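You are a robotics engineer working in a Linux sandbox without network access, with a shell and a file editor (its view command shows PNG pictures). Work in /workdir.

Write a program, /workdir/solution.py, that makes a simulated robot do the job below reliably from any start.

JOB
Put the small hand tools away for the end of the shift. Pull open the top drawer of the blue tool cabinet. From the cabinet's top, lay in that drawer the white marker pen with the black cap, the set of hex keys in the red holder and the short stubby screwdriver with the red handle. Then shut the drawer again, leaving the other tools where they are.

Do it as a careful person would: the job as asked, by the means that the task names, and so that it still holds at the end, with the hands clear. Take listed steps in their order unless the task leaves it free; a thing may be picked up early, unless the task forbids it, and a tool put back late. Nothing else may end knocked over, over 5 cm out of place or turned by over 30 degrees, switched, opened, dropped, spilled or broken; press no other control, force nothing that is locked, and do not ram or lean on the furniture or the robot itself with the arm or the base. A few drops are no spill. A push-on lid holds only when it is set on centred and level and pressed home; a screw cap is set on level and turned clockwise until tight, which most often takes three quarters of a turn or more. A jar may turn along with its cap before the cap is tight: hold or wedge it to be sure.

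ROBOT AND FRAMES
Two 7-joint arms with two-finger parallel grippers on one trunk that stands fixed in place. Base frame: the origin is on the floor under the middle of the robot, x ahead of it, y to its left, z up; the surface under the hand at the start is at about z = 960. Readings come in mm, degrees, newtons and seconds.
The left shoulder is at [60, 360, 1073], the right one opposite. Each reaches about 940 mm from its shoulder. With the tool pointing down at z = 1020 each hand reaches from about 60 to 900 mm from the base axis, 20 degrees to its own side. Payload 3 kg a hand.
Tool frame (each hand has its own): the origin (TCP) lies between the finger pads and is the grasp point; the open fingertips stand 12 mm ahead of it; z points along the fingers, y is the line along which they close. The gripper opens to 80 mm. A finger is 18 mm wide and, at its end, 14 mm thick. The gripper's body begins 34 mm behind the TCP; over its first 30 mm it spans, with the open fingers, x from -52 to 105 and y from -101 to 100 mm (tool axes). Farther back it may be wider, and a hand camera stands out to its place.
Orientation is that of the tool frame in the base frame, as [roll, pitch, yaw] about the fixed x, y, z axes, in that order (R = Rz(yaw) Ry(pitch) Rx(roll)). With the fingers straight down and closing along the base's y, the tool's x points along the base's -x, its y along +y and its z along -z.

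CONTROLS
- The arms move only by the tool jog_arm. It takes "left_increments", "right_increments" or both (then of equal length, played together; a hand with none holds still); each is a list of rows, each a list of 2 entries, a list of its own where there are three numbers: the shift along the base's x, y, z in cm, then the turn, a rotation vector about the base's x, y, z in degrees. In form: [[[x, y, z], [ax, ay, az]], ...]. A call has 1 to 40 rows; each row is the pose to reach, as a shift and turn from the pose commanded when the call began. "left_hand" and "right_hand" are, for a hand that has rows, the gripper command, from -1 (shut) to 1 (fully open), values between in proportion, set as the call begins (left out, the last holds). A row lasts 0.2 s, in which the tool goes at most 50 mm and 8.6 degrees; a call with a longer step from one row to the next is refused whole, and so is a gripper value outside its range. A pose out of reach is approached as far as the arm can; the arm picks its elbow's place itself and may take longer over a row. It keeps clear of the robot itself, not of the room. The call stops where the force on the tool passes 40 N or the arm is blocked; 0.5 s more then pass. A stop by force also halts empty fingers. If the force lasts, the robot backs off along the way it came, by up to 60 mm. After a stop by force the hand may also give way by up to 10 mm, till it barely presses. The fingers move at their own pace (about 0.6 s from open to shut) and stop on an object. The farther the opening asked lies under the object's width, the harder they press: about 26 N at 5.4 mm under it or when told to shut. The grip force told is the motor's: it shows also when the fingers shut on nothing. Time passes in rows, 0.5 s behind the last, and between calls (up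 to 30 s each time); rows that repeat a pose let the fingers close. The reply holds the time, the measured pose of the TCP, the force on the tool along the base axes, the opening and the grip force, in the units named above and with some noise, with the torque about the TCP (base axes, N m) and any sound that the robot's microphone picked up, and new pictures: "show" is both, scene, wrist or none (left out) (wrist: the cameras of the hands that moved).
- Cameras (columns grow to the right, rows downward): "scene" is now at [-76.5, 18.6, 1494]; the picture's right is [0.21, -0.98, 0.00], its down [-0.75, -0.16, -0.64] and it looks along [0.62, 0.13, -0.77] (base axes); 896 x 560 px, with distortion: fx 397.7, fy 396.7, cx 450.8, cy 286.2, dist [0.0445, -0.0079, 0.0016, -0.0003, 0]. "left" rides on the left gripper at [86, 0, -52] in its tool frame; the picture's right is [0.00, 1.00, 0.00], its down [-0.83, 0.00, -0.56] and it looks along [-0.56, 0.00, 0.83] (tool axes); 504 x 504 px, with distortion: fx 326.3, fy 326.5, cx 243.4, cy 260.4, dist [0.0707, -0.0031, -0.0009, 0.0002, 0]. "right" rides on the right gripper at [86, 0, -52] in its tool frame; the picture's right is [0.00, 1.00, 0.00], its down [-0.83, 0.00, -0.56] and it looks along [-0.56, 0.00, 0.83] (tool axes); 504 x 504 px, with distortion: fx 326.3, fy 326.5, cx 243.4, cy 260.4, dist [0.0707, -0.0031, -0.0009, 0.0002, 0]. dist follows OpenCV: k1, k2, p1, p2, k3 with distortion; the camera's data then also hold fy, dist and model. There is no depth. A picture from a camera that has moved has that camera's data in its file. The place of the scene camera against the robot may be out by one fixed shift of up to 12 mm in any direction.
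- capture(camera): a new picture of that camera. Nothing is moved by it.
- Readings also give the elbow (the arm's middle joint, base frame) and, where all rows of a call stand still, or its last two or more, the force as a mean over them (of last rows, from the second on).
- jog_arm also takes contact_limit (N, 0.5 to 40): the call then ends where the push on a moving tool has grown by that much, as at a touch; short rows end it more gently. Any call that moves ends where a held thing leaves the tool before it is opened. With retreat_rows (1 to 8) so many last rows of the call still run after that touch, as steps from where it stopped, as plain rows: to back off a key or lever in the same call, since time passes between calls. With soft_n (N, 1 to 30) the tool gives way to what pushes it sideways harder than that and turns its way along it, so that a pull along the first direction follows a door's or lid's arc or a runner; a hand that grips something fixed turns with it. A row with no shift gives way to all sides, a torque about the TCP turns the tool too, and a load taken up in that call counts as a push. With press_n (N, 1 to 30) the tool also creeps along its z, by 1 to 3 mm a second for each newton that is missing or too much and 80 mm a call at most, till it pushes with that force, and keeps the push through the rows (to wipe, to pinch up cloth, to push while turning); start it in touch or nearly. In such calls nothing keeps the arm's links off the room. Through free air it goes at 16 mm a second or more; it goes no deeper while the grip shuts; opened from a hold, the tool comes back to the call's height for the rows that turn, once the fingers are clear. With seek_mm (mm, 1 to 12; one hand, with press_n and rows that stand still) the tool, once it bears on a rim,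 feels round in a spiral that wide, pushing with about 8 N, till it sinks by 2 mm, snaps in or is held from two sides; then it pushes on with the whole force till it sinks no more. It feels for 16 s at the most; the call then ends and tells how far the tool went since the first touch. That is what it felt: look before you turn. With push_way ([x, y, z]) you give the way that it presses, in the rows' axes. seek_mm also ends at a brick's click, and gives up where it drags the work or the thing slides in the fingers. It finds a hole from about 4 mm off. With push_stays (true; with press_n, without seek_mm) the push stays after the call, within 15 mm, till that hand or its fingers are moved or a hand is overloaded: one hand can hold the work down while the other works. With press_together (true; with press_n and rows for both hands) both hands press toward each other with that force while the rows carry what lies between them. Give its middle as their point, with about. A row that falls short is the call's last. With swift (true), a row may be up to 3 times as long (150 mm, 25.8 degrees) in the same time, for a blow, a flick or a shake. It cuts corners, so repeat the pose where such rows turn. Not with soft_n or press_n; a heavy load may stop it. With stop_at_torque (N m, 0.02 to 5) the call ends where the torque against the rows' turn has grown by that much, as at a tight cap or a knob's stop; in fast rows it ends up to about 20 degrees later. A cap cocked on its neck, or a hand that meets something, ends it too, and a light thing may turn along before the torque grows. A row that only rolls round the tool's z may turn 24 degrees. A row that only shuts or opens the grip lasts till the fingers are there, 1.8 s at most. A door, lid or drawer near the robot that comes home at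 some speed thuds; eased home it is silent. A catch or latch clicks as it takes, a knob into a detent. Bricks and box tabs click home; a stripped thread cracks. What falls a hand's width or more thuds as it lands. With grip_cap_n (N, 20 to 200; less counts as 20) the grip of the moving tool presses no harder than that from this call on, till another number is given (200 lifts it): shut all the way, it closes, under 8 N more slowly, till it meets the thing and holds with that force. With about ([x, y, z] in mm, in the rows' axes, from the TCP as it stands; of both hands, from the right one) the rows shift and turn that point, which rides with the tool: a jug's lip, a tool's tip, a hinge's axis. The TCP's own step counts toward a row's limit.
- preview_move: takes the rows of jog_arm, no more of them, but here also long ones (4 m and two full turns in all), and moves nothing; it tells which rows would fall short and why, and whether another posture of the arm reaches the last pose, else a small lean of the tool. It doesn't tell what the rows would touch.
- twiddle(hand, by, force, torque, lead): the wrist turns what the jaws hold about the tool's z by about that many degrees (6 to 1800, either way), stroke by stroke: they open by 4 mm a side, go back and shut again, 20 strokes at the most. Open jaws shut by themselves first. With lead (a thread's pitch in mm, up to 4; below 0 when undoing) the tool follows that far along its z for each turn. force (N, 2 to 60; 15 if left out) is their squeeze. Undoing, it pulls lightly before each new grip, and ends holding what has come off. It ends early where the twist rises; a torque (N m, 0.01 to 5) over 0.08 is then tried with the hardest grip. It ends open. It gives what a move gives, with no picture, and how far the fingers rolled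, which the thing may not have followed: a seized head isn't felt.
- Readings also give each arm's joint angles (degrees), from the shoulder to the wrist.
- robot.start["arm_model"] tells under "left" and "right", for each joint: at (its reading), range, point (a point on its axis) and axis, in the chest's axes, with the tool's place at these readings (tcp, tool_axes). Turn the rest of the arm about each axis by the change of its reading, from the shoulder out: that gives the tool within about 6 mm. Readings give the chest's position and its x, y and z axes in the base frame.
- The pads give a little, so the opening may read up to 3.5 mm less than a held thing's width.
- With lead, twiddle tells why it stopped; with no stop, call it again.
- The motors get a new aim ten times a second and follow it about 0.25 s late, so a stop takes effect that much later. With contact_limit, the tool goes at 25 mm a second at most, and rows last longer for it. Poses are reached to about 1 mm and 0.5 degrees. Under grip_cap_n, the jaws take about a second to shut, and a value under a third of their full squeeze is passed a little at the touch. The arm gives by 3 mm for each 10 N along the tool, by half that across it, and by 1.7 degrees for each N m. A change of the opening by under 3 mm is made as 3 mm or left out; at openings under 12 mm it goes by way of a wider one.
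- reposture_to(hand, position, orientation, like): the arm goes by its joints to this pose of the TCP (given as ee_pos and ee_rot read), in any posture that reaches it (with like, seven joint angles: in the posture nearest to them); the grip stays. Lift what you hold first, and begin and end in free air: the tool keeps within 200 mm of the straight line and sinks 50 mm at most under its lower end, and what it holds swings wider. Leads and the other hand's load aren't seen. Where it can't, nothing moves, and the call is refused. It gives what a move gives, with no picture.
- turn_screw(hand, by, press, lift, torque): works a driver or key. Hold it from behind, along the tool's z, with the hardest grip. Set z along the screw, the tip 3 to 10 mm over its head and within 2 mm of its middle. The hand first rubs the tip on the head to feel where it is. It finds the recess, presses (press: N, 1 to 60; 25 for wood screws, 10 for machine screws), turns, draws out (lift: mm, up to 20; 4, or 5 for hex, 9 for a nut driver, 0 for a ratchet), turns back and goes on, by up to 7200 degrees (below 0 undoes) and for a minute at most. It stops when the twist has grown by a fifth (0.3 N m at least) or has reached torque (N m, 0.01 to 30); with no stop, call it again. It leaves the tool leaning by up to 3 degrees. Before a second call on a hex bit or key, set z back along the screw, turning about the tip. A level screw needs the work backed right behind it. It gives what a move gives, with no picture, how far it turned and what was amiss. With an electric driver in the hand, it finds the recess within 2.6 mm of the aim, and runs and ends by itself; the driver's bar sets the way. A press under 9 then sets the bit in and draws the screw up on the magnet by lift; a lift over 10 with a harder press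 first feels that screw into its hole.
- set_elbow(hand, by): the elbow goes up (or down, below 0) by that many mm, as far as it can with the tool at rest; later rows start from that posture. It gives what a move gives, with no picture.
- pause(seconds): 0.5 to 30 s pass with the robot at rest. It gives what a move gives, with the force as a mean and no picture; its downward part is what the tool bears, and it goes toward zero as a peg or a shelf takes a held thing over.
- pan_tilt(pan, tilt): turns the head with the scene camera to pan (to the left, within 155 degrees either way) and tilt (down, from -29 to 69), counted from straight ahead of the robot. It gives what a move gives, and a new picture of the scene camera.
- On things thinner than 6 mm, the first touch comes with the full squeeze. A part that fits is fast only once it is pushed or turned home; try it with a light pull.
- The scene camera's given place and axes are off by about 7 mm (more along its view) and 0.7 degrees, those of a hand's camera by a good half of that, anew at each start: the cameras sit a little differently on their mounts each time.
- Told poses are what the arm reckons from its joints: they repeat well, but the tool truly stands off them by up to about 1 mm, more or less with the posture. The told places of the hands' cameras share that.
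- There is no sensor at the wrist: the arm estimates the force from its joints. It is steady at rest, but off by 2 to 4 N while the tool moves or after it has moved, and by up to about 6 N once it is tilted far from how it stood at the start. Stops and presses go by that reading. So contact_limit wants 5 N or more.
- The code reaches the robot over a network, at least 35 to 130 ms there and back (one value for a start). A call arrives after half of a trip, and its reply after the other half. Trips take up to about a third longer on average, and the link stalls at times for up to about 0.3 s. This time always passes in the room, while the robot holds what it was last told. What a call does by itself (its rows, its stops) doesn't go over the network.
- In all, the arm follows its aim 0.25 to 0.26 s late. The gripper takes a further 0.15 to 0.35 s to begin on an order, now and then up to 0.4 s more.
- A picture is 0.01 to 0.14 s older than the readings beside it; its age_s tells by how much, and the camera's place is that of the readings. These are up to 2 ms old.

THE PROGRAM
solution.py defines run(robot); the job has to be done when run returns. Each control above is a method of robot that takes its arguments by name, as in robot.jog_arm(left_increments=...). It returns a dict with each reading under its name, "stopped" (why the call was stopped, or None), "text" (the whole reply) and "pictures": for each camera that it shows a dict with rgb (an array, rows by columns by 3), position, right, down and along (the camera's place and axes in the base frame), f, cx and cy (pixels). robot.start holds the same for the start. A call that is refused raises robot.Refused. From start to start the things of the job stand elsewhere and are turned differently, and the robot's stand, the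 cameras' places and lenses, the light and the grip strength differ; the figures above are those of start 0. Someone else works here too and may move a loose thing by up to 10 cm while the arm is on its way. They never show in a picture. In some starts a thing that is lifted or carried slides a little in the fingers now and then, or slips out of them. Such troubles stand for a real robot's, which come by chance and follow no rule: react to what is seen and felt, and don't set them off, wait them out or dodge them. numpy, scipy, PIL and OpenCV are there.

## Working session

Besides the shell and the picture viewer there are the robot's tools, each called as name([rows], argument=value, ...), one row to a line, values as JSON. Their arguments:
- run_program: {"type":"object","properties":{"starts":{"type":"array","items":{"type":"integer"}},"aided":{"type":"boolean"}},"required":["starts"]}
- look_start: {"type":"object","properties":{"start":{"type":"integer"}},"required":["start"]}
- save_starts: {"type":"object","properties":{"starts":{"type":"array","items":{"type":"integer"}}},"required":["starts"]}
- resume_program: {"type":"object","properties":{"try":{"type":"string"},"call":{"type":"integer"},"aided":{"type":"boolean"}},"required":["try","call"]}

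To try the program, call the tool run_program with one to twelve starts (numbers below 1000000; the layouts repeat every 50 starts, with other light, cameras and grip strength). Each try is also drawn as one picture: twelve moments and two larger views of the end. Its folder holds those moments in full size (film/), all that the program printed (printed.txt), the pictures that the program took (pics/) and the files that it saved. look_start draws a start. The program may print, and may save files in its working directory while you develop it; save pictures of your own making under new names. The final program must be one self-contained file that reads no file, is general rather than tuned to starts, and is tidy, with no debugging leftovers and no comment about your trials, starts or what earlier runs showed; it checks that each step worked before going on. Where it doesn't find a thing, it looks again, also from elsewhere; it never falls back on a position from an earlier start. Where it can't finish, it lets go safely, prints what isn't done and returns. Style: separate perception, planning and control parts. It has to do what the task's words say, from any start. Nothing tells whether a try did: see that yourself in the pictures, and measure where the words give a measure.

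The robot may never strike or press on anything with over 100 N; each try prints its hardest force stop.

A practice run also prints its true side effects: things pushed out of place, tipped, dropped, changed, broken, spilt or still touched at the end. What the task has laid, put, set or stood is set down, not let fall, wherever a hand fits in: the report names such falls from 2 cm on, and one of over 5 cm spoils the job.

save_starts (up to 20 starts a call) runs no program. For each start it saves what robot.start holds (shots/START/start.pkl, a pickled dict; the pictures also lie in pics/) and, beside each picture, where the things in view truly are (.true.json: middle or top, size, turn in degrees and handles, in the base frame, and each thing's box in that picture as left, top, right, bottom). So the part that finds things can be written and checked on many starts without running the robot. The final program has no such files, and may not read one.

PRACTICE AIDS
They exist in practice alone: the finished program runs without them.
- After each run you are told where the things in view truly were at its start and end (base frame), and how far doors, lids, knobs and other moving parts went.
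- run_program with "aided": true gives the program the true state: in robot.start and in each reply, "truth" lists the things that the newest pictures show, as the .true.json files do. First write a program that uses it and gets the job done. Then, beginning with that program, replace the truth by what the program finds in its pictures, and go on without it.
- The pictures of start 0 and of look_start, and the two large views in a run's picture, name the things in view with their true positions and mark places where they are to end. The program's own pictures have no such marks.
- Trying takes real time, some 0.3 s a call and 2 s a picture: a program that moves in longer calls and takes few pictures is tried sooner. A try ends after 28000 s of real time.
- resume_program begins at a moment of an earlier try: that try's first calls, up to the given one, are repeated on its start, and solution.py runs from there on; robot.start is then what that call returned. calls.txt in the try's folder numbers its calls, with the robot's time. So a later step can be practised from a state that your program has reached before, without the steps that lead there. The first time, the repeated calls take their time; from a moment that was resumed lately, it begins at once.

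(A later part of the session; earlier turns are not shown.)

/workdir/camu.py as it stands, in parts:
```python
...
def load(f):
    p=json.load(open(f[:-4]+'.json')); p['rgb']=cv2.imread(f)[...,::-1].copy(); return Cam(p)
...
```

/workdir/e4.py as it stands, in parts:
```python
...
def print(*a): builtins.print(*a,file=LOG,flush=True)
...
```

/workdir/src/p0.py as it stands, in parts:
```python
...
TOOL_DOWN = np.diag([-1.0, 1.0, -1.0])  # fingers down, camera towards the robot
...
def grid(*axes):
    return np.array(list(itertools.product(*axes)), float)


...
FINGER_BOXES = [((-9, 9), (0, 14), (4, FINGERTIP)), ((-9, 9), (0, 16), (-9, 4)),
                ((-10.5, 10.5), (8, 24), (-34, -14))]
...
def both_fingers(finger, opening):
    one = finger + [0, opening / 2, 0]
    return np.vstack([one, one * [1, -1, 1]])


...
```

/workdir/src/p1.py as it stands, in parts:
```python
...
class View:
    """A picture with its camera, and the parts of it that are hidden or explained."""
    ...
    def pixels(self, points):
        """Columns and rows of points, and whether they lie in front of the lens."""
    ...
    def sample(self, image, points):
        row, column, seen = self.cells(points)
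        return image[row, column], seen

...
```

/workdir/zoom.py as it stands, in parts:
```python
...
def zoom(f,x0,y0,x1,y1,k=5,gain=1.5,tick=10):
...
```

```bash
cd /workdir; cat src/p1.py
```

```text
# ======================================================================================
# Perception
# ======================================================================================

def ramp(values, low, high):
    return np.clip((values - low) / (high - low), 0.0, 1.0)


class View:
    """A picture with its camera, and the parts of it that are hidden or explained."""

    def __init__(self, picture):
        self.position = np.array(picture["position"], np.float32)
        self.axes = np.array([picture["right"], picture["down"], picture["along"]], np.float32)
        self.matrix = np.array([[picture["f"], 0, picture["cx"]],
                                [0, picture.get("fy", picture["f"]), picture["cy"]], [0, 0, 1]])
        self.distortion = np.array(picture.get("dist", np.zeros(5)), float)
        self.rgb = cv2.GaussianBlur(np.asarray(picture["rgb"], np.float32), (0, 0), 0.7)
        self.grey = self.rgb.mean(axis=2)
        red, _, blue = self.rgb.transpose(2, 0, 1)
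        self.blueness = ramp((blue - red) / (blue + 10), 0.22, 0.45)
        self.free = np.ones(self.grey.shape, np.uint8)

    def pixels(self, points):
        """Columns and rows of points, and whether they lie in front of the lens."""
        local = (points - self.position) @ self.axes.T
        depth = np.maximum(local[..., 2], 1.0)
        x, y = np.clip(local[..., 0] / depth, -2, 2), np.clip(local[..., 1] / depth, -2, 2)
        k1, k2, p1, p2, k3 = self.distortion.tolist()
        (fx, _, cx), (_, fy, cy) = self.matrix[:2].tolist()
        r2 = np.minimum(x * x + y * y, 3.0)
        scale = 1 + r2 * (k1 + r2 * (k2 + r2 * k3))
        u = fx * (x * scale + 2 * p1 * x * y + p2 * (r2 + 2 * x * x)) + cx
        v = fy * (y * scale + 2 * p2 * x * y + p1 * (r2 + 2 * y * y)) + cy
        return u, v, local[..., 2] > 1.0

    def cells(self, points):
        """Rows and columns to index the picture with, and which points can be seen there."""
        u, v, ahead = self.pixels(points)
        rows, columns = self.grey.shape
        inside = ahead & (u >= 0) & (u <= columns - 1) & (v >= 0) & (v <= rows - 1)
        row = np.where(inside, v + 0.5, 0).astype(np.intp)
        column = np.where(inside, u + 0.5, 0).astype(np.intp)
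        return row, column, inside & (self.free[row, column] > 0)

    def sample(self, image, points):
        row, column, seen = self.cells(points)
        return image[row, column], seen

    def onto_plane(self, u, v, height):
        """Where the rays through pixels meet a level plane."""
        pixels = np.c_[u, v].astype(np.float64).reshape(-1, 1, 2)
        flat = cv2.undistortPoints(pixels, self.matrix, self.distortion).reshape(-1, 2)
        rays = np.c_[flat, np.ones(len(flat))] @ self.axes
        rays = rays[rays[:, 2] < -0.1]
        return self.position + rays * ((height - self.position[2]) / rays[:, 2:])

    def cover(self, points, margin):
        """Leave out of later searches what a convex thing hides, with a margin in mm."""
        u, v, ahead = self.pixels(points)
        if ahead.sum() < 3:
            return
        hull = cv2.convexHull(np.c_[u, v][ahead].round().astype(np.int32))
        distance = np.median(np.linalg.norm(points - self.position, axis=1))
        cv2.fillConvexPoly(self.free, hull, 0)
        cv2.polylines(self.free, [hull], True, 0, int(2 * margin * self.matrix[0, 0] / distance) + 1)

    def cover_fingers(self, position, orientation, opening):
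        for box in FINGER_BOXES:
            for finger in np.split(both_fingers(grid(*box), opening), 2):
                self.cover(finger @ orientation.T + position, 6)

    def looks(self, ground):
        """How much each pixel has each look, given the brightness of the dark support."""
        red, green, blue = self.rgb.transpose(2, 0, 1)
        top, bottom = self.rgb.max(axis=2), self.rgb.min(axis=2)
        warmth = (green - blue) / (red + 10)
        looks = np.zeros((PLAIN, *red.shape), np.float32)
        looks[RED] = ramp((red - green - 0.5 * np.maximum(blue - red, 0)) / (red + 20)
                          - 2.5 * np.maximum(warmth - 0.03, 0), 0.08, 0.24)
        looks[BLUE] = self.blueness * ramp(top / ground, 1.2, 1.8)
        looks[WHITE] = (ramp(bottom, min(1.7 * ground, 140), min(2.6 * ground, 190))
                        * ramp(bottom / (top + 1), 0.55, 0.7))
        looks[WOOD] = (ramp(warmth, 0.05, 0.13) * ramp((red - green) / (red + 10), 0.0, 0.06)
                       * ramp(red / ground, 1.2, 1.7) * (1 - looks[RED]))
        leafy = ramp((green - red) / (green + 10), 0.15, 0.3) * ramp(top / ground, 1.1, 1.6)
        looks[KEYS] = np.maximum.reduce([looks[BLUE], looks[WHITE], leafy,
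                                         ramp(warmth, 0.2, 0.35) * ramp(top / ground, 1.2, 1.8)])
        return looks


def climb(score, pose, steps):
    """Improve a planar pose by pattern search with the given (shift, turn) step sizes."""
    moves = grid((0, -1, 1), (0, -1, 1), (0, -1, 1))
    for shift, swing in steps:
        for _ in range(6):
            poses = pose + moves @ turn(Z, pose[2]).T * [shift, shift, swing]
            best = int(np.argmax(score(poses)))
            pose = poses[best]
            if best == 0:
                break
    return pose


def rim_line(inset):
    """Points round the cabinet's top, that far inside the rim, and their outward normals."""
    front, back = RIM_WIDTH + inset, TOP_DEPTH - RIM_WIDTH - inset
    side = TOP_HALF_WIDTH - RIM_WIDTH - inset
    across, along = np.linspace(-300, 300, 61), np.linspace(40, TOP_DEPTH - 40, 39)
    edges = [(grid([front], across, [0]), -X), (grid([back], across, [0]), X),
             (grid(along, [-side], [0]), -Y), (grid(along, [side], [0]), Y)]
    return (np.vstack([points for points, _ in edges]),
            np.vstack([np.tile(normal, (len(points), 1)) for points, normal in edges]))


def rim_contrast(view, poses, bands):
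    """How well the blue of the rim ends where the mat would begin, from -1 to 1."""
    edge, outward = rim_line(0)
    camera = turn(Z, -poses[0, 2]) @ (view.position - [*poses[0, :2], 0])
    from_outside = ((camera - edge) * outward).sum(axis=1) > 0
    edge[:, 2] = np.where(from_outside, RIM_Z, MAT_Z + 1)
    contrast = 0.0
    for band in bands:
        rim, rim_seen = view.sample(view.blueness, placed_many(edge + band * outward, poses))
        mat, mat_seen = view.sample(view.blueness, placed_many(edge - band * outward, poses))
        contrast += ((rim - mat) * (rim_seen & mat_seen)).mean(axis=1)
    return contrast / len(bands)


def refine_cabinet(views, guess):
    """The cabinet's pose from close views and a rough guess; None if the rim is not there."""
    def score(poses, bands=(1, 2, 3, 5)):
        return np.mean([rim_contrast(view, poses, bands) for view in views], axis=0)

    poses = guess + grid(np.arange(-48, 49, 4), np.arange(-48, 49, 4), np.arange(-3, 4))
    pose = poses[score(poses, (3, 6)).argmax()]
    pose = climb(score, pose, ((2, 0.3), (1, 0.15), (0.5, 0.08)))
    return pose if score(pose[None], (5,))[0] > 0.2 else None


def find_cabinet(view):
    """The rough pose of the dark mat in its blue rim, from a distant view; or None."""
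    near_blue = cv2.dilate(view.blueness, np.ones((11, 11), np.uint8))
    dark = (1 - view.blueness) * ramp(view.grey / np.median(view.grey), 2.0, 1.3)
    across, along = np.linspace(-290, 290, 16), np.linspace(50, 400, 8)
    front, behind_front = grid([0], across, [0]), grid([RIM_WIDTH + 8], across, [0])
    sides = grid(along, (-TOP_HALF_WIDTH, TOP_HALF_WIDTH), [0])
    inside = np.vstack([grid((35, 55, 100, 250, 400), across[::2], [0]), sides * [1, 0.91, 1]])
    best, best_score = None, 0.35
    for yaw in np.arange(-12, 12.1, 1.5):
        poses = grid(np.arange(250, 680, 5), np.arange(-360, 361, 10), [yaw])
        scores = 1.0
        for image, points, power in ((view.blueness, front, 1), (dark, behind_front, 1),
                                     (near_blue, sides, 2), (dark, inside, 3)):
            values, seen = view.sample(image, placed_many(points, poses, RIM_Z))
            scores = scores * (values * seen).mean(axis=1) ** power
        if scores.max() > best_score:
            best, best_score = poses[scores > 0.97 * scores.max()].mean(axis=0), scores.max()
    return best


def drawer_opening(view, cabinet):
    """How far the top drawer is out, from where its blue panel meets the pull; or None."""
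    across = np.linspace(-250, 250, 51)
    dull = 1 - view.blueness
    dark = dull * ramp(view.grey, 130, 90)

    def share(image, offsets):
        strip = placed(grid(offsets, across, [0]), cabinet, DRAWER_EDGE_Z)
        values, seen = view.sample(image, strip)
        return values[seen].mean() if seen.mean() > 0.15 else 0.0

    def score(opening):
        inside = share(dark, np.linspace(30 - opening, -30, 6)) if opening > 70 else 0.0
        return inside * min(share(view.blueness, np.array([1, 3, 6, 10]) - opening),
                            share(dull, np.array([-1, -3, -6, -10]) - opening))

    openings = np.arange(70.0, 380.0)
    scores = np.array([score(opening) for opening in openings])
    return float(openings[scores.argmax()]) if scores.max() > 0.5 else None


@dataclass
class Sighting:
    shape: Shape
    pose: np.ndarray
    support: float  # height of what it lies on
    evidence: float = 0.0  # pixels that speak for it, less those that speak against
    match: float = 0.0  # the same as a share of its coloured pixels
    seen: float = 0.0  # share of its coloured parts that the picture shows

    @property
    def in_drawer(self):
        return self.support == DRAWER_FLOOR_Z

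    def outline(self):
        return placed(self.shape.outline, self.pose, self.support)

    def is_credible(self):
        least_seen = min(0.3, 40 / self.shape.length)
        return self.match >= self.shape.least_match and self.seen >= least_seen and self.evidence > 40


class Finder:
    """Fits the shapes to one picture of one support: the mat, or the drawer's floor."""

    def __init__(self, view, cabinet, support, xs, half_width):
        self.view, self.cabinet, self.support = view, cabinet, support
        self.xs, self.half_width = xs, half_width
        ground = grid(spaced(*xs, 8), spaced(-half_width, half_width, 8), [0])
        values, seen = view.sample(view.grey, placed(ground, cabinet, support))
        self.looks = view.looks(max(float(np.median(values[seen])), 15.0) if seen.any() else 45.0)
        window = np.zeros_like(view.free)
        inner = grid(spaced(xs[0] + 8, xs[1] - 8, 20), spaced(8 - half_width, half_width - 8, 20), [5])
        u, v, ahead = view.pixels(placed(inner, cabinet, support))
        if ahead.sum() > 2:
            cv2.fillConvexPoly(window, cv2.convexHull(np.c_[u, v][ahead].astype(np.int32)), 1)
        self.looks[BLUE] *= window  # the cabinet's own blue is no tool's

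    def on_support(self, points):
        local = (points[:, :2] - self.cabinet[:2]) @ turn(Z, self.cabinet[2])[:2, :2]
        return ((local[:, 0] > self.xs[0]) & (local[:, 0] < self.xs[1])
                & (np.abs(local[:, 1]) < self.half_width))

    def weigh(self, shape, poses, count):
        """For neighbouring poses: the evidence, and the coloured pixels seen and in all."""
        sight = self.view.position - placed([shape.anchor], poses[0], self.support)[0]
        points, looks = shape.aspect(turn(Z, -poses[0, 2]) @ sight)
        pixels = ((ASPECT_CELL * self.view.matrix[0, 0]) ** 2 / (sight @ sight)
                  * max(1, len(points) / count))
        coloured = looks[:count] != PLAIN
        row, column, seen = self.view.cells(placed_many(points[:count], poses, self.support))
        shown = self.looks[np.where(coloured, looks[:count], shape.colour), row, column]
        votes = np.where(coloured, 2 * shown - 1, -shown)
        return (pixels * (votes * seen).sum(axis=1), pixels * (seen & coloured).sum(axis=1),
                pixels * coloured.sum())

    def judge(self, shape, pose):
        evidence, shown, whole = self.weigh(shape, pose[None], 2500)
        return Sighting(shape, pose, self.support, evidence[0], evidence[0] / (shown[0] + 1e-6),
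                        shown[0] / (whole + 1e-6))

    def refine(self, shape, pose):
        swing = 120 / shape.length
        steps = [(shift, shift * swing) for shift in (5, 2.5, 1.2, 0.6)]
        return self.judge(shape, climb(lambda poses: self.weigh(shape, poses, 1500)[0], pose, steps))

    def guesses(self, shape):
        """The few best poses among those that put the shape's anchor on its clue colour."""
        v, u = np.nonzero((self.looks[shape.clue] > 0.5) & (self.view.free > 0))
        if len(u) < 10:
            return []
        spots = self.view.onto_plane(u, v, self.support + shape.anchor[2])
        cell = 4.0 + shape.length / 80
        spots = np.unique(np.round(spots[self.on_support(spots), :2] / cell), axis=0) * cell
        spots = spots[::len(spots) // 1200 + 1]
        patches = np.floor(spots / max(80, shape.length)) @ [1, 100]
        best = []
        for patch in np.unique(patches):
            near = spots[patches == patch]
            for yaw in np.arange(0, 360, min(15, 2000 / shape.length)):
                poses = np.c_[near - (turn(Z, yaw) @ shape.anchor)[:2], np.full(len(near), yaw)]
                evidence = self.weigh(shape, poses, 350)[0]
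                best.append((evidence.max(), poses[evidence.argmax()]))
        return [pose for evidence, pose in sorted(best, key=lambda b: -b[0])[:8] if evidence > 0]

    def find(self, name, known=None):
        """The thing in this picture, or None. What it explains is covered."""
        for shape in SHAPES[name]:
            fits = [self.refine(shape, known.pose)] if known and known.shape is shape else []
            if not fits or fits[0].match < 0.6 or not fits[0].is_credible():
                fits += [self.refine(shape, pose) for pose in self.guesses(shape)]
            fits = [fit for fit in fits if fit.is_credible()
                    and self.on_support(placed([shape.anchor], fit.pose))[0]]
            if fits:
                best = max(fits, key=lambda fit: fit.evidence)
                if name == MARKER:
                    best.pose = self.cap_forward(best)
                self.view.cover(best.outline(), 3)
                return best
        return None

    def cap_forward(self, marker):
        """The marker's pose, turned if need be so that the cap is at the model's cap end.

        The black cap hardly differs from the support, but it is shaded and glossy across its
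        width, and the support beyond the other end is even.
        """
        middle = np.mean(MARKER_BARREL)
        unevenness = []
        for way in (1, -1):
            patch = grid(middle + way * np.arange(54, 84, 2), np.arange(-14, 15), [9])
            values, seen = self.view.sample(self.view.grey, placed(patch, marker.pose, self.support))
            shades = np.log(values + 5).reshape(-1, 29)[seen.reshape(-1, 29).all(axis=1)]
            if len(shades) < 4:
                return marker.pose
            profile = np.median(shades, axis=0)
            unevenness.append(np.abs(profile[4:-4] - np.linspace(profile[0], profile[-1], 29)[4:-4]).mean())
        if unevenness[0] >= unevenness[1]:
            return marker.pose
        return np.array([*placed([[2 * middle, 0, 0]], marker.pose)[0, :2], marker.pose[2] + 180])


def mat_finder(view, cabinet):
    return Finder(view, cabinet, MAT_Z, (RIM_WIDTH, TOP_DEPTH - RIM_WIDTH),
                  TOP_HALF_WIDTH - RIM_WIDTH)


def drawer_finder(view, cabinet, opening):
    top = grid(spaced(0, TOP_DEPTH, 20), spaced(-TOP_HALF_WIDTH, TOP_HALF_WIDTH, 20),
               (DRAWER_EDGE_Z, RIM_Z))
    front = grid((-PULL_DEPTH - opening, PANEL_THICKNESS - opening),
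                 spaced(-PANEL_HALF_WIDTH, PANEL_HALF_WIDTH, 20), [DRAWER_EDGE_Z])
    view.cover(placed(top, cabinet), 2)
    view.cover(placed(front, cabinet), 2)
    return Finder(view, cabinet, DRAWER_FLOOR_Z, (PANEL_THICKNESS - opening, 80.0), DRAWER_HALF_WIDTH)
```

```bash
cd /workdir; cat tp.py tab.py zoom.py lib_motion.py kin.py; cat solution.py
```

```text
import sys,time
exec(open('src/p0.py').read()+open('src/p1.py').read())
from tab import *
np.set_printoptions(suppress=True,precision=1,linewidth=200)
C=[];G={}
for s in range(int(sys.argv[1]),int(sys.argv[2])):
    d=pickle.load(open(f'shots/{s}/start.pkl','rb'));T=truth(s)
    c=T['top tool cabinet drawer']['centre'];cab=np.array([c[0]-130,c[1],0.])
    t0=time.time();v=View(d['pictures']['scene']);p=find_cabinet(v)
    if p is None or np.abs(p-cab).max()>30: print(s,'cab',p if p is None else p-cab)
    else: C.append(p-cab)
    for side in ('right','left'):
        v=View(d['pictures'][side]);v.cover_fingers(np.array(d[side+'_ee_pos']),TOOL_DOWN,80)
        F=mat_finder(v,cab);o=[]
        for n in SHAPES:
            t=T[n];tp=np.array([*t['centre'][:2],t['yaw']]);j=F.judge(SHAPES[n][0],tp)
            f=F.find(n)
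            if f is None:
                if j.seen>.7:o.append(f'MISS {n[:4]} seen{j.seen:.2f} m{j.match:.2f}')
            else:
                e=f.pose-tp;e[2]=wrapped(e[2])
                if n in(LEVEL,HEX_SET):e[2]=(e[2]+90)%180-90
                bad=np.abs(e[:2]).max()>20 or abs(e[2])>12
                if bad and j.seen>.5 or bad and n in WANTED and f.seen>.7:o.append(f"{n[:4]}{e.round().astype(int)} m{f.match:.2f} s{f.seen:.1f} ts{j.seen:.1f}")
                elif not bad: G.setdefault(n,[]).append([*e,f.match*100])
        if o:print(s,side[0],' '.join(o))
print('cab',np.mean(C,0),np.std(C,0),time.time()-t0)
for n,g in G.items():print(n,len(g),np.mean(g,0),np.std(g,0),np.min(g,0)[3])
import json,pickle,glob,sys
import numpy as np
def truth(s):
    T={}
    for c in ['scene','left','right']:
        for t in json.load(open(f'shots/{s}/pics/000_{c}.true.json'))['things']:
            T[t['name']]=t
    return T
if __name__=='__main__':
  for s in range(35):
    T=truth(s); d=pickle.load(open(f'shots/{s}/start.pkl','rb'))
    t=T['top tool cabinet drawer']
    print(s,'drawer',t['centre'],t['handles'],t['axis'],t['shut_open'],'L',d['left_ee_pos'],'R',d['right_ee_pos'],d['head pan, tilt'])
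    print('    ',' | '.join(f"{n[:9]} {[int(v) for v in t['centre']]} {int(t['yaw'])}" for n,t in sorted(T.items()) if 'drawer' not in n))
  S=set()
  for s in range(35):
    for n,t in truth(s).items():
        if 'size' in t: S.add((n,tuple(t['size']),t['tilt']))
  print(sorted(S))
import cv2,numpy as np
def zoom(f,x0,y0,x1,y1,k=5,gain=1.5,tick=10):
    im=cv2.imread(f) if isinstance(f,str) else f
    z=cv2.resize(im[y0:y1,x0:x1],None,fx=k,fy=k,interpolation=cv2.INTER_CUBIC)
    z=(255*(z/255.)**(1/gain)).astype(np.uint8)
    for x in range((x0//tick+1)*tick,x1,tick):
        X=int((x-x0+.5)*k);cv2.line(z,(X,0),(X,6),(0,255,255));cv2.putText(z,str(x),(X-12,18),0,.35,(0,255,255))
    for y in range((y0//tick+1)*tick,y1,tick):
        Y=int((y-y0+.5)*k);cv2.line(z,(0,Y),(6,Y),(0,255,255));cv2.putText(z,str(y),(8,Y+4),0,.35,(0,255,255))
    return z
import numpy as np
from scipy.spatial.transform import Rotation as Rot
DOWN=np.array([[-1.,0,0],[0,1,0],[0,0,-1]])
def rz(d): return Rot.from_euler('z',d,degrees=True).as_matrix()
def ry(d): return Rot.from_euler('y',d,degrees=True).as_matrix()
def rx(d): return Rot.from_euler('x',d,degrees=True).as_matrix()
class Arm:
    def __init__(s,robot,side):
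        s.robot=robot;s.side=side;s.last=robot.start
    @property
    def pos(s): return np.array(s.last[s.side+'_ee_pos'])
    @property
    def R(s): return Rot.from_euler('xyz',s.last[s.side+'_ee_rot'],degrees=True).as_matrix()
    def rows(s,p,R,step=40,ang=7):
        d=np.array(p,float)-s.pos; w=Rot.from_matrix((s.R if R is None else R)@s.R.T).as_rotvec(degrees=True)
        n=int(max(1,np.ceil(np.linalg.norm(d)/step),np.ceil(np.linalg.norm(w)/ang)))
        return [[list(d*k/n/10),list(w*k/n)] for k in range(1,n+1)]
    def go(s,p,R=None,grip=None,step=40,hold=0,**kw):
        rows=s.rows(p,R,step); rows+=rows[-1:]*hold
        kw[s.side+'_increments']=rows
        if grip is not None: kw[s.side+'_hand']=grip
        s.last=s.robot.jog_arm(**kw); s.rep(); return s.last
    def rep(s):
        r=s.last;k=s.side
        print(r['clock'],k,r[k+'_ee_pos'],r[k+'_ee_rot'],'F',r[k+'_force'],'w',r[k+'_grip_width'],r[k+'_finger_force'],'q',r[k+'_joint angles'],'STOP' if r['stopped'] else '',r['stopped'] or '')
    def repost(s,p,R,like):
        s.last=s.robot.reposture_to(hand=s.side,position=[float(v) for v in p],orientation=list(Rot.from_matrix(R).as_euler('xyz',degrees=True)),like=[float(v) for v in like]); s.rep()
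def frame(z,x):
    z=np.array(z,float);z/=np.linalg.norm(z);x=np.array(x,float);x-=z*(x@z);x/=np.linalg.norm(x)
    return np.array([x,np.cross(z,x),z]).T
import numpy as np
from scipy.spatial.transform import Rotation as Rot
def skew(a): return np.array([[0,-a[2],a[1]],[a[2],0,-a[0]],[-a[1],a[0],0]])
class Chain:
    def __init__(s,start,side):
        m=start['arm_model'][side]; C=np.array(start['chest axes']).T; o=np.array(start['chest position'])
        s.at=np.array(m['at']);s.lo,s.hi=np.array(m['range']).T
        s.pt=np.array(m['point'])@C.T+o; ax=np.array(m['axis'])@C.T; s.ax=ax/np.linalg.norm(ax,axis=1)[:,None]
        s.tcp=C@m['tcp']+o; s.R0=Rot.from_matrix(C@np.array(m['tool_axes']).T).as_matrix()
        s.K=[skew(a) for a in s.ax]; s.K2=[k@k for k in s.K]
    def fk(s,q):
        R=np.eye(3);t=np.zeros(3);P=[];A=[]
        for i,d in enumerate(np.radians(q-s.at)):
            P.append(R@s.pt[i]+t);A.append(R@s.ax[i])
            Ri=np.eye(3)+np.sin(d)*s.K[i]+(1-np.cos(d))*s.K2[i]
            t=t+R@(s.pt[i]-Ri@s.pt[i]);R=R@Ri
        return R@s.tcp+t,R@s.R0,np.array(P),np.array(A)
    def ik(s,p,R,q,it=100,margin=3):
        q=np.array(q,float)
        for _ in range(it):
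            t,Rc,P,A=s.fk(q)
            e=np.r_[(p-t)/300,Rot.from_matrix(R@Rc.T).as_rotvec()]
            if np.abs(e).max()<1e-3: return q
            J=np.r_[np.cross(A,t-P).T/300,A.T]
            dq=J.T@np.linalg.solve(J@J.T+2e-3*np.eye(6),e)
            dq*=min(1,.3/np.abs(dq).max())
            q=np.clip(q+np.degrees(dq),s.lo+margin,s.hi-margin)
        return None
import numpy as np
from scipy.spatial.transform import Rotation as Rot
DOWN=np.array([[-1.,0,0],[0,1,0],[0,0,-1]])
def rz(d): return Rot.from_euler('z',d,degrees=True).as_matrix()
def ry(d): return Rot.from_euler('y',d,degrees=True).as_matrix()
def rx(d): return Rot.from_euler('x',d,degrees=True).as_matrix()
class Arm:
    def __init__(s,robot,side):
        s.robot=robot;s.side=side;s.last=robot.start
    @property
    def pos(s): return np.array(s.last[s.side+'_ee_pos'])
    @property
    def R(s): return Rot.from_euler('xyz',s.last[s.side+'_ee_rot'],degrees=True).as_matrix()
    def rows(s,p,R,step=40,ang=7):
        d=np.array(p,float)-s.pos; w=Rot.from_matrix((s.R if R is None else R)@s.R.T).as_rotvec(degrees=True)
        n=int(max(1,np.ceil(np.linalg.norm(d)/step),np.ceil(np.linalg.norm(w)/ang)))
        return [[list(d*k/n/10),list(w*k/n)] for k in range(1,n+1)]
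    def go(s,p,R=None,grip=None,step=40,hold=0,**kw):
        rows=s.rows(p,R,step); rows+=rows[-1:]*hold
        kw[s.side+'_increments']=rows
        if grip is not None: kw[s.side+'_hand']=grip
        s.last=s.robot.jog_arm(**kw); s.rep(); return s.last
    def rep(s):
        r=s.last;k=s.side
        print(r['clock'],k,r[k+'_ee_pos'],r[k+'_ee_rot'],'F',r[k+'_force'],'w',r[k+'_grip_width'],r[k+'_finger_force'],'q',r[k+'_joint angles'],'STOP' if r['stopped'] else '',r['stopped'] or '')
    def repost(s,p,R,like):
        s.last=s.robot.reposture_to(hand=s.side,position=[float(v) for v in p],orientation=list(Rot.from_matrix(R).as_euler('xyz',degrees=True)),like=[float(v) for v in like]); s.rep()
def frame(z,x):
    z=np.array(z,float);z/=np.linalg.norm(z);x=np.array(x,float);x-=z*(x@z);x/=np.linalg.norm(x)
    return np.array([x,np.cross(z,x),z]).T
import builtins
LOG=open('log.txt','w')
def print(*a): builtins.print(*a,file=LOG,flush=True)
def run(robot):
    A=Arm(robot,'right')
    def touch(p,dz):
        A.go(p,DOWN,grip=-1);A.go(np.array(p)-[0,0,dz],DOWN,contact_limit=6,step=2);A.last=robot.pause(seconds=.5);A.rep();A.go(p,DOWN)
    A.go([500,-270,1050],DOWN,grip=-1)
    touch([500,-270,1000],40)
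    touch([438,-270,1000],40)
    touch([560,-338,1000],40)
    A.go([450,-100,1050],DOWN)
    A.go([418,-100,1050],DOWN)
    A.go([300,-50,1050],DOWN)
```

View /workdir/start0/pics/000_scene.png

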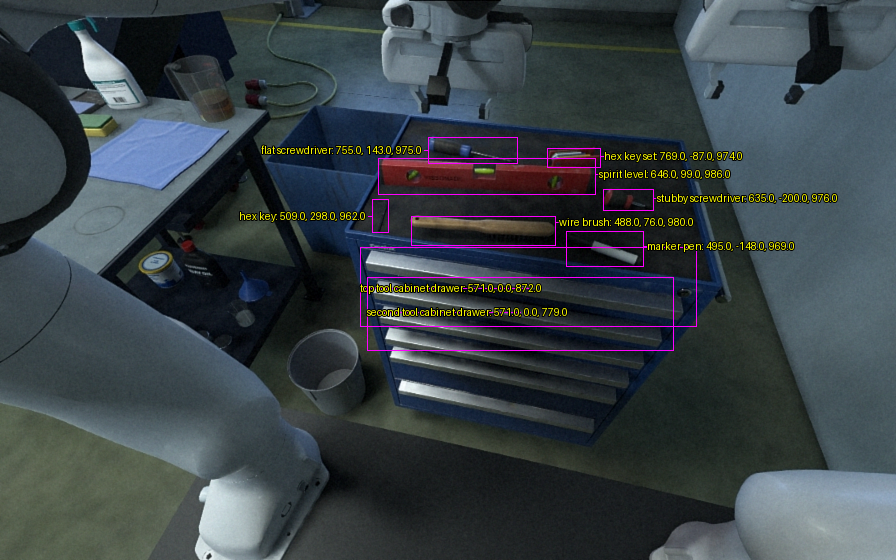

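```bash
cd /workdir; cat runs/007_start0/printed.txt | cut -c1-260 | head -60; ls runs/007_start0 runs/007_start0/pics | head -60; cat runs/007_start0/calls.txt | cut -c1-200; python -c "
import pickle
d=pickle.load(open('shots/0/start.pkl','rb'))
print(d.keys()); print(d['arm_model']['right']); print({k:v for k,v in d['pictures']['right'].items() if k!='rgb'})"
```

```text
3.4 left [479.5, 420.5, 1199.8] [-179.8, 0.0, 179.9] F [-0.9, -1.3, 0.6] w 79.9 0.0 q [8.1, -25.4, -13.4, 124.9, -5.6, 79.9, -3.1]  
6.3 right [349.5, 100.5, 1149.8] [-179.9, 0.0, 179.9] F [1.0, -0.9, -0.9] w 79.9 0.1 q [21.6, -3.9, 35.3, 110.6, 2.3, 72.7, 56.2]  
11.2 right [318.2, 99.9, 1049.6] [89.8, -0.1, 104.9] F [-2.0, -1.2, -3.1] w 79.9 0.0 q [45.0, -0.7, 34.0, 145.4, -111.6, 75.2, -122.2]  
clock: 11.2
left_ee_pos: [479.5, 420.3, 1199.8]
left_ee_rot: [180.0, 0.0, -180.0]
left_force: [0.3, -0.1, -0.1]
left_wrist_torque: [-0.08, 0.04, 0.04]
left_grip_width: 79.9
left_finger_force: 0.0
left_joint angles: [8.1, -25.4, -13.2, 124.9, -5.7, 79.9, -3.0]
left_elbow: [1.1, 388.0, 1392.9]
right_ee_pos: [318.2, 99.9, 1049.6]
right_ee_rot: [89.8, -0.1, 104.9]
right_force: [-2.0, -1.2, -3.1]
right_wrist_torque: [0.3, -0.39, 0.05]
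right_grip_width: 79.9
right_finger_force: 0.0
right_joint angles: [45.0, -0.7, 34.0, 145.4, -111.6, 75.2, -122.2]
right_elbow: [73.0, -282.0, 1390.0]
chest position: [0.1, 0.2, 1072.9]
chest axes: [[1.0, 0.0, 0.0], [0.0, 1.0, 0.0001], [0.0, -0.0001, 1.0]]
head pan, tilt: [0.1, 60.0]
12.8 right [357.6, 99.7, 913.0] [90.2, 0.1, 105.1] F [-1.2, -1.2, -3.6] w 56.0 0.0 q [45.5, 24.7, 28.6, 140.4, -124.9, 89.4, -111.1]  
15.5 right [411.3, 100.3, 913.4] [90.2, 0.1, 105.1] F [-1.8, -0.7, -4.4] w 56.0 0.1 q [42.5, 25.7, 24.6, 136.9, -131.0, 85.0, -111.5]  
17.1 right [411.3, 100.6, 916.3] [89.4, -0.1, 105.1] F [-3.3, -3.2, 3.2] w 23.9 26.0 q [42.7, 25.6, 24.5, 137.0, -131.1, 85.7, -111.2]  
18.2 right [411.2, 100.5, 916.2] [89.9, 0.0, 104.6] F [2.8, -1.5, 1.3] w 23.9 26.4 q [42.7, 25.5, 24.7, 136.8, -130.3, 85.3, -111.7]  
[0.4]
19.4 right [408.4, 100.4, 916.2] [90.0, 0.0, 104.6] F [9.3, 0.9, 0.1] w 23.9 26.2 q [42.9, 25.4, 24.8, 137.1, -130.0, 85.4, -111.7]  
[3.1]
20.5 right [399.0, 100.3, 916.1] [90.0, 0.0, 105.1] F [5.7, -0.3, 3.6] w 23.9 26.0 q [43.4, 25.0, 25.3, 137.9, -129.4, 86.0, -111.4]  
[12.7]
21.7 right [390.4, 100.4, 916.3] [90.0, 0.0, 105.1] F [1.6, -3.9, 4.4] w 23.9 25.9 q [44.0, 24.8, 25.8, 138.5, -128.5, 86.6, -111.3]  
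[21.3]
23.0 right [369.7, 100.6, 916.1] [90.0, 0.0, 105.2] F [-0.1, -3.5, 0.5] w 23.9 25.7 q [45.4, 24.3, 27.1, 139.8, -126.2, 88.0, -111.1]  
[41.6]
24.8 right [332.1, 100.5, 916.4] [90.0, 0.0, 105.1] F [0.1, -4.9, 2.2] w 23.9 26.0 q [48.2, 23.9, 29.7, 141.5, -121.4, 91.0, -110.9]  
[79.4]
26.7 right [291.1, 100.4, 916.0] [90.0, 0.0, 105.0] F [0.2, -5.2, 3.4] w 23.9 26.3 q [51.3, 23.9, 32.5, 142.6, -116.1, 94.3, -110.6]  
[120.4]
28.5 right [251.7, 100.5, 916.2] [90.0, 0.0, 105.0] F [-0.5, -4.9, 3.1] w 23.9 25.6 q [53.1, 24.9, 36.6, 142.9, -111.5, 98.1, -110.5]  
[159.9]
30.4 right [211.1, 100.4, 916.1] [90.0, 0.0, 105.0] F [2.3, -5.4, 1.8] w 23.9 25.5 q [56.7, 26.0, 39.2, 142.4, -106.4, 101.5, -110.2]  
[200.3]
32.8 right [211.1, 100.4, 916.1] [90.0, 0.0, 105.0] F [-0.7, -0.9, -3.9] w 56.0 0.0 q [56.8, 26.0, 39.1, 142.4, -106.4, 101.5, -110.2]  
33.6 right [179.3, 101.1, 914.3] [90.5, -0.1, 105.0] F [-2.3, -1.2, -3.6] w 56.0 0.1 q [59.6, 27.4, 41.0, 141.4, -102.7, 103.8, -109.9]  
35.2 right [178.7, 101.6, 1094.4] [90.1, 0.1, 105.1] F [-0.3, -0.4, -3.7] w 56.0 0.0 q [53.7, -10.1, 45.6, 145.9, -90.0, 80.4, -131.0]  
40.2 right [330.1, 0.6, 1150.2] [-180.0, -0.1, 179.7] F [-0.9, -0.4, -1.3] w 56.0 0.0 q [43.2, -19.8, 8.7, 127.7, 3.2, 71.9, 50.8]  
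40.9 right [330.0, -0.9, 1120.2] [180.0, -0.1, -179.8] F [0.4, -1.0, 0.3] w 56.0 0.0 q [43.1, -19.2, 9.0, 131.6, 3.3, 67.5, 50.1]  
runs/007_start0:
calls.txt
film
film.png
pics
printed.txt
solution.py

runs/007_start0/pics:
000_left.json
000_left.png
000_right.json
000_right.png
000_scene.json
000_scene.png
001_scene.json
001_scene.png
006_right.json
006_right.png
006_scene.json
006_scene.png
007_right.json
007_right.png
007_scene.json
007_scene.png
008_right.json
008_right.png
008_scene.json
008_scene.png
020_right.json
020_right.png
020_scene.json
020_scene.png
021_right.json
021_right.png
021_scene.json
021_scene.png
022_right.json
022_right.png
022_scene.json
022_scene.png
025_right.json
025_right.png
025_scene.json
025_scene.png
1 1.2 s pan_tilt
2 3.4 s jog_arm
3 6.3 s jog_arm
4 11.2 s reposture_to
5 12.8 s jog_arm
6 15.5 s jog_arm
7 17.1 s jog_arm
8 18.2 s jog_arm
9 19.4 s jog_arm
10 20.5 s jog_arm
11 21.7 s jog_arm
12 23.0 s jog_arm
13 24.8 s jog_arm
14 26.7 s jog_arm
15 28.5 s jog_arm
16 30.4 s jog_arm
17 32.8 s jog_arm
18 33.6 s jog_arm
19 35.2 s jog_arm
20 40.2 s reposture_to
21 40.9 s jog_arm
dict_keys(['stopped', 'text', 'clock', 'left_ee_pos', 'left_ee_rot', 'left_force', 'left_wrist_torque', 'left_grip_width', 'left_finger_force', 'left_joint angles', 'left_elbow', 'right_ee_pos', 'right_ee_rot', 'right_force', 'right_wrist_torque', 'right_grip_width', 'right_finger_force', 'right_joint angles', 'right_elbow', 'chest position', 'chest axes', 'head pan, tilt', 'pictures', 'arm_model'])
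{'at': [5.99, -15.46, 5.64, 108.98, 1.51, 86.36, 11.35], 'range': [[-164.0, 164.0], [-99.0, 99.0], [-164.0, 164.0], [6.0, 174.0], [-164.0, 164.0], [-33.0, 179.0], [-209.0, 119.0]], 'point': [[60.0, -360.0, 0.0], [60.0, -360.0, 0.0], [-23.8, -368.8, 304.6], [54.1, -352.5, 326.5], [434.5, -274.0, 384.7], [434.5, -274.0, 384.7], [520.9, -256.7, 277.8]], 'axis': [[0.0, 0.0, 1.0], [-0.1044, 0.9945, 0.0], [-0.2651, -0.0278, 0.9638], [-0.1981, 0.9798, -0.0262], [0.9786, 0.1961, -0.0626], [-0.1965, 0.9805, 0.0], [0.0008, 0.0002, -1.0]], 'slides': [False, False, False, False, False, False, False], 'tcp': [520.9, -256.7, 177.8], 'tool_axes': [[-1.0, 0.0004, -0.0008], [0.0004, 1.0, 0.0002], [0.0008, 0.0002, -1.0]]}
{'position': array([ 433.9, -256.4, 1302.7]), 'right': array([-1.e-04,  1.e+00, -1.e-04]), 'down': array([8.261e-01, 2.000e-04, 5.635e-01]), 'along': array([ 0.5635, -0.    , -0.8261]), 'f': 326.3, 'cx': 243.4, 'cy': 260.4, 'fy': 326.5, 'dist': array([ 0.0707, -0.0031, -0.0009,  0.0002,  0.    ]), 'model': 'radial', 'age_s': 0.035}
```

```bash
cd /workdir; cat > t6.py <<'E'
import sys,pickle
exec(open('src/p0.py').read()+open('src/p1.py').read())
from zoom import zoom
out=[]
for s in (0,3,8,12):
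    d=pickle.load(open(f'shots/{s}/start.pkl','rb'));row=[]
    for side in('right',):
        p=d['pictures'][side];v=View(p);im=np.ascontiguousarray(p['rgb'][...,::-1])
        x0,y0,x1,y1,k=0,225,504,440,2
        z=zoom(im,x0,y0,x1,y1,k,1.6,20)
        for box in FINGER_BOXES[:1]:
            pts=both_fingers(grid(*box),d[side+'_grip_width'])@TOOL_DOWN.T+d[side+'_ee_pos']
            u,w,_=v.pixels(pts)
            for a,b in zip(u,w): cv2.circle(z,(int((a-x0+.5)*k),int((b-y0+.5)*k)),2,(0,0,255),-1)
        out.append(z)
cv2.imwrite('v/b.png',np.vstack(out[:3]))
E
python t6.py
```

```text
(no output)
```

View /workdir/v/b.png

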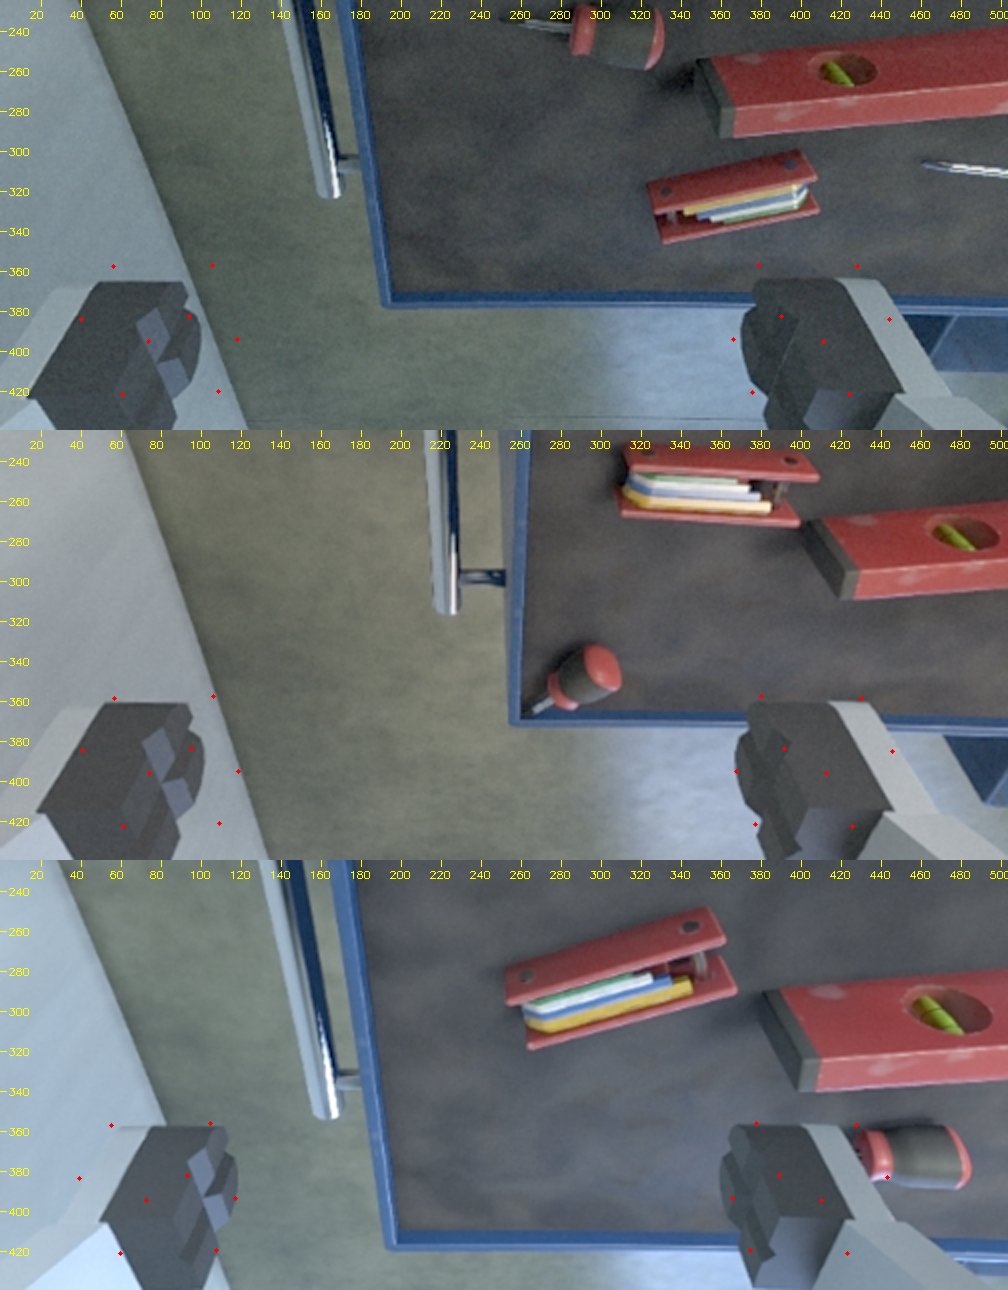

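```bash
cd /workdir; cat > t6.py <<'E'
import sys,pickle
exec(open('src/p0.py').read()+open('src/p1.py').read())
from zoom import zoom
d=pickle.load(open(f'shots/12/start.pkl','rb'));p=d['pictures']['right'];im=np.ascontiguousarray(p['rgb'][...,::-1])
print({k:v for k,v in p.items() if k!='rgb'},d['right_ee_pos'],d['right_grip_width'])
cv2.imwrite('v/b.png',np.hstack([zoom(im,0,345,140,504,4,1.3,10),zoom(im,350,345,504,504,4,1.3,10)]))
for s in range(0,35,5):
    d=pickle.load(open(f'shots/{s}/start.pkl','rb'))
    for side in('right','left'):
        p=d['pictures'][side];print(s,side,p['f'],p['cx'],p['cy'],p['rgb'].shape,(p['position']-d[side+'_ee_pos']).round(1),p['along'].round(3))
E
python t6.py
```

```text
{'position': array([ 478.7, -130.4, 1250. ]), 'right': array([2.e-04, 1.e+00, 2.e-04]), 'down': array([ 8.270e-01, -3.000e-04,  5.621e-01]), 'along': array([ 0.5621,  0.    , -0.827 ]), 'f': 326.3, 'cx': 243.4, 'cy': 260.4, 'fy': 326.5, 'dist': array([ 0.0707, -0.0031, -0.0009,  0.0002,  0.    ]), 'model': 'radial', 'age_s': 0.047} [565.6, -129.9, 1198.0] 80.0
0 right 326.3 243.4 260.4 (504, 504, 3) [-87.1   0.3  51.8] [ 0.564 -0.    -0.826]
0 left 326.3 243.4 260.4 (504, 504, 3) [-86.    0.8  51.8] [ 0.562  0.    -0.827]
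5 right 326.3 243.4 260.4 (504, 504, 3) [-86.3  -0.5  51.9] [ 0.562  0.    -0.828]
5 left 326.3 243.4 260.4 (504, 504, 3) [-87.3  -0.1  51.6] [ 0.562 -0.001 -0.827]
10 right 326.3 243.4 260.4 (504, 504, 3) [-87.    0.1  51.9] [ 0.563 -0.001 -0.826]
10 left 326.3 243.4 260.4 (504, 504, 3) [-86.1   0.5  51.4] [ 0.563  0.    -0.826]
15 right 326.3 243.4 260.4 (504, 504, 3) [-86.8  -0.1  52.1] [ 0.562 -0.001 -0.827]
15 left 326.3 243.4 260.4 (504, 504, 3) [-86.4   0.8  51.5] [ 0.563 -0.001 -0.826]
20 right 326.3 243.4 260.4 (504, 504, 3) [-86.6  -0.4  52. ] [ 0.562  0.    -0.827]
20 left 326.3 243.4 260.4 (504, 504, 3) [-87.1   0.5  51.4] [ 0.562 -0.    -0.827]
25 right 326.3 243.4 260.4 (504, 504, 3) [-87.   -0.7  52. ] [ 0.564 -0.    -0.826]
25 left 326.3 243.4 260.4 (504, 504, 3) [-86.5   0.8  51.7] [ 0.561 -0.    -0.828]
30 right 326.3 243.4 260.4 (504, 504, 3) [-86.8  -0.6  52. ] [ 0.562  0.001 -0.827]
30 left 326.3 243.4 260.4 (504, 504, 3) [-86.5   0.8  51.8] [ 0.562  0.002 -0.827]
```

View /workdir/v/b.png

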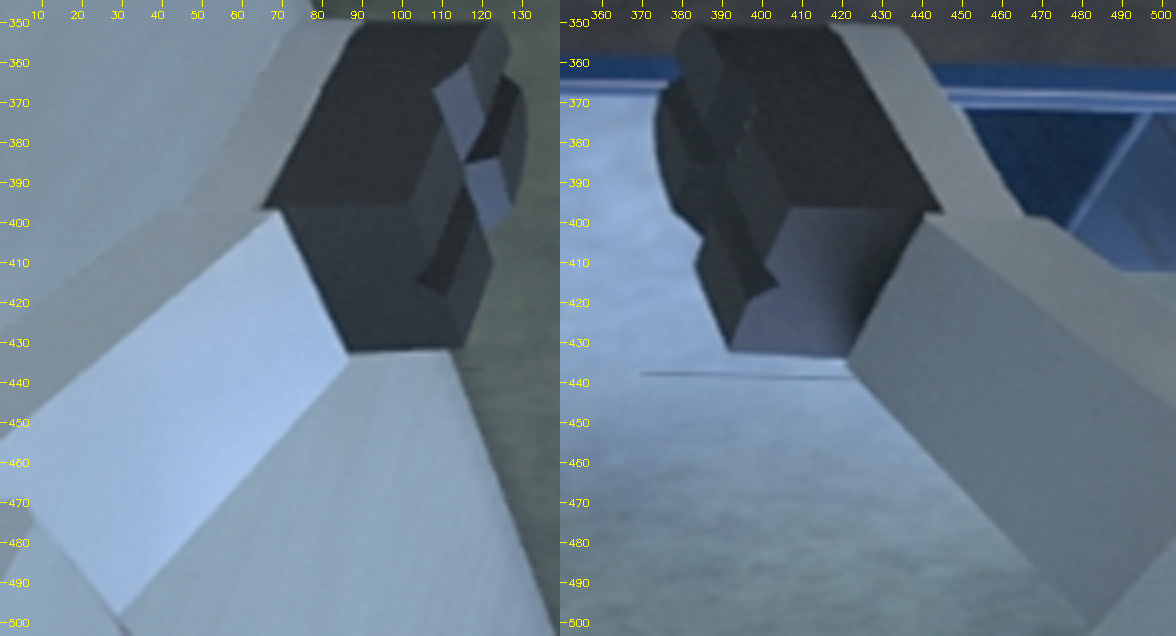

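```bash
cd /workdir; cat > t7.py <<'E'
import sys,pickle,time
exec(open('src/p0.py').read()+open('src/p1.py').read())
from tab import truth
np.set_printoptions(suppress=True,precision=2,linewidth=200)
d=pickle.load(open(f'shots/12/start.pkl','rb'));p=d['pictures']['right'];v=View(p)
R=Rotation.from_euler('xyz',d['right_ee_rot'],degrees=True).as_matrix();P=np.array(d['right_ee_pos'])
def ray(u,w):
    f=cv2.undistortPoints(np.array([[[u,w]]],float),v.matrix,v.distortion).ravel();return R.T@(np.r_[f,1]@v.axes)
o=R.T@(v.position-P)
def hit(u,w,ax,val): r=ray(u,w);return o+r*(val-o[ax])/r[ax]
for n,l,r in(('A',(89,351),(417,351)),('B',(66,396),(445,397)),('B2',(69.5,397),(441,398))):
    print(n,hit(*l,0,9),hit(*r,0,9))
for n,l,r in(('B2',(69.5,397),(441,398)),('C',(87,433),(421,434)),('D',(112,432),(392,432))):
    print(n,hit(*l,2,-9),hit(*r,2,-9))
E
python t7.py
```

```text
A [  9.   -46.45  14.69] [ 9.   50.97 14.79]
B [  9.   -46.43   0.17] [ 9.   51.32  0.06]
B2 [  9.   -45.42  -0.14] [ 9.   50.17 -0.25]
B2 [ 22.26 -37.76  -9.  ] [22.12 41.63 -9.  ]
C [  8.19 -37.59  -9.  ] [ 8.03 41.44 -9.  ]
D [  8.32 -31.76  -9.  ] [ 8.5  34.67 -9.  ]
```

```bash
cd /workdir; cat >> t7.py <<'E'
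for n,l,r in(('C',(87,433),(421,434)),('D',(112,432),(392,432))):
    print(n,hit(*l,0,-9),hit(*r,0,-9))
def model(A,B,B2,C,D):
    pts=[];nrm=[]
    for a,b,n in((A,B,(0,1,0)),(B2,C,(0,1,0)),(C,D,(-1,0,0))):
        k=int(np.linalg.norm(np.subtract(a,b))/0.7)
        pts.append(np.linspace(a,b,k)[1:-1]);nrm.append(np.tile(n,(k-2,1)))
    return np.vstack(pts),np.vstack(nrm)
def calib(v,P,R,op,M):
    pts,nrm=M;shade=np.log(v.grey+8)
    def score(sh,bands):
        t=0
        for b in bands:
            for sg in(1,-1):
                q=both_fingers(pts+sg*b*nrm,op)@R.T+P
                val,seen=v.sample(shade,q[None]-(sh@R.T)[:,None]);
                if sg==1:a,sa=val,seen
            t+=(np.clip(a-val,-.3,.5)*(sa&seen)).mean(1)
        return t/len(bands)
    sh=grid(*[np.arange(-9,9.1,1.5)]*3);best=sh[score(sh,(1,2)).argmax()]
    for st in(.7,.3):
        sh=best+grid(*[np.arange(-3,4)*st]*3);s=score(sh,(.4,.8));best=sh[s.argmax()]
    return best,s.max()
M=model((9,8.7,14.7),(9,8.9,0.1),(9,7.8,-.2),(-9,7.8,.3),(-9,0,.3))
out=[]
for s in range(35):
    d=pickle.load(open(f'shots/{s}/start.pkl','rb'))
    for side in('right','left'):
        v=View(d['pictures'][side]);R=Rotation.from_euler('xyz',d[side+'_ee_rot'],degrees=True).as_matrix();P=np.array(d[side+'_ee_pos'])
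        t0=time.time();b,sc=calib(v,P,R,80,M);out.append([*b,sc])
out=np.array(out);print(out[:12],out.mean(0),out.std(0),out.min(0),out.max(0),time.time()-t0)
E
python t7.py
```

```text
A [  9.   -46.45  14.69] [ 9.   50.97 14.79]
B [  9.   -46.43   0.17] [ 9.   51.32  0.06]
B2 [  9.   -45.42  -0.14] [ 9.   50.17 -0.25]
B2 [ 22.26 -37.76  -9.  ] [22.12 41.63 -9.  ]
C [  8.19 -37.59  -9.  ] [ 8.03 41.44 -9.  ]
D [  8.32 -31.76  -9.  ] [ 8.5  34.67 -9.  ]
C [ -9.   -45.7    0.43] [-9.   50.51  0.33]
D [ -9.   -38.66   0.52] [-9.   42.53  0.64]
[[-6.    2.2   9.4   0.47]
 [ 5.5  -3.3   3.8   0.47]
 [ 1.6   1.5   4.9   0.47]
 [ 0.    6.    8.6   0.36]
 [-4.   -2.6   8.2   0.48]
 [-1.9   1.5   9.4   0.47]
 [-5.6   2.6   7.8   0.48]
 [ 0.5   0.    4.8   0.46]
 [-3.8   0.8   4.5   0.48]
 [ 0.   -2.6   6.4   0.46]
 [-2.6   1.1   9.7   0.47]
 [-5.3   1.8   8.2   0.44]] [0.25 0.5  4.82 0.45] [3.69 2.64 4.03 0.06] [-6.   -4.8  -9.2   0.16] [11.7  9.1 12.   0.5] 0.06118488311767578
```

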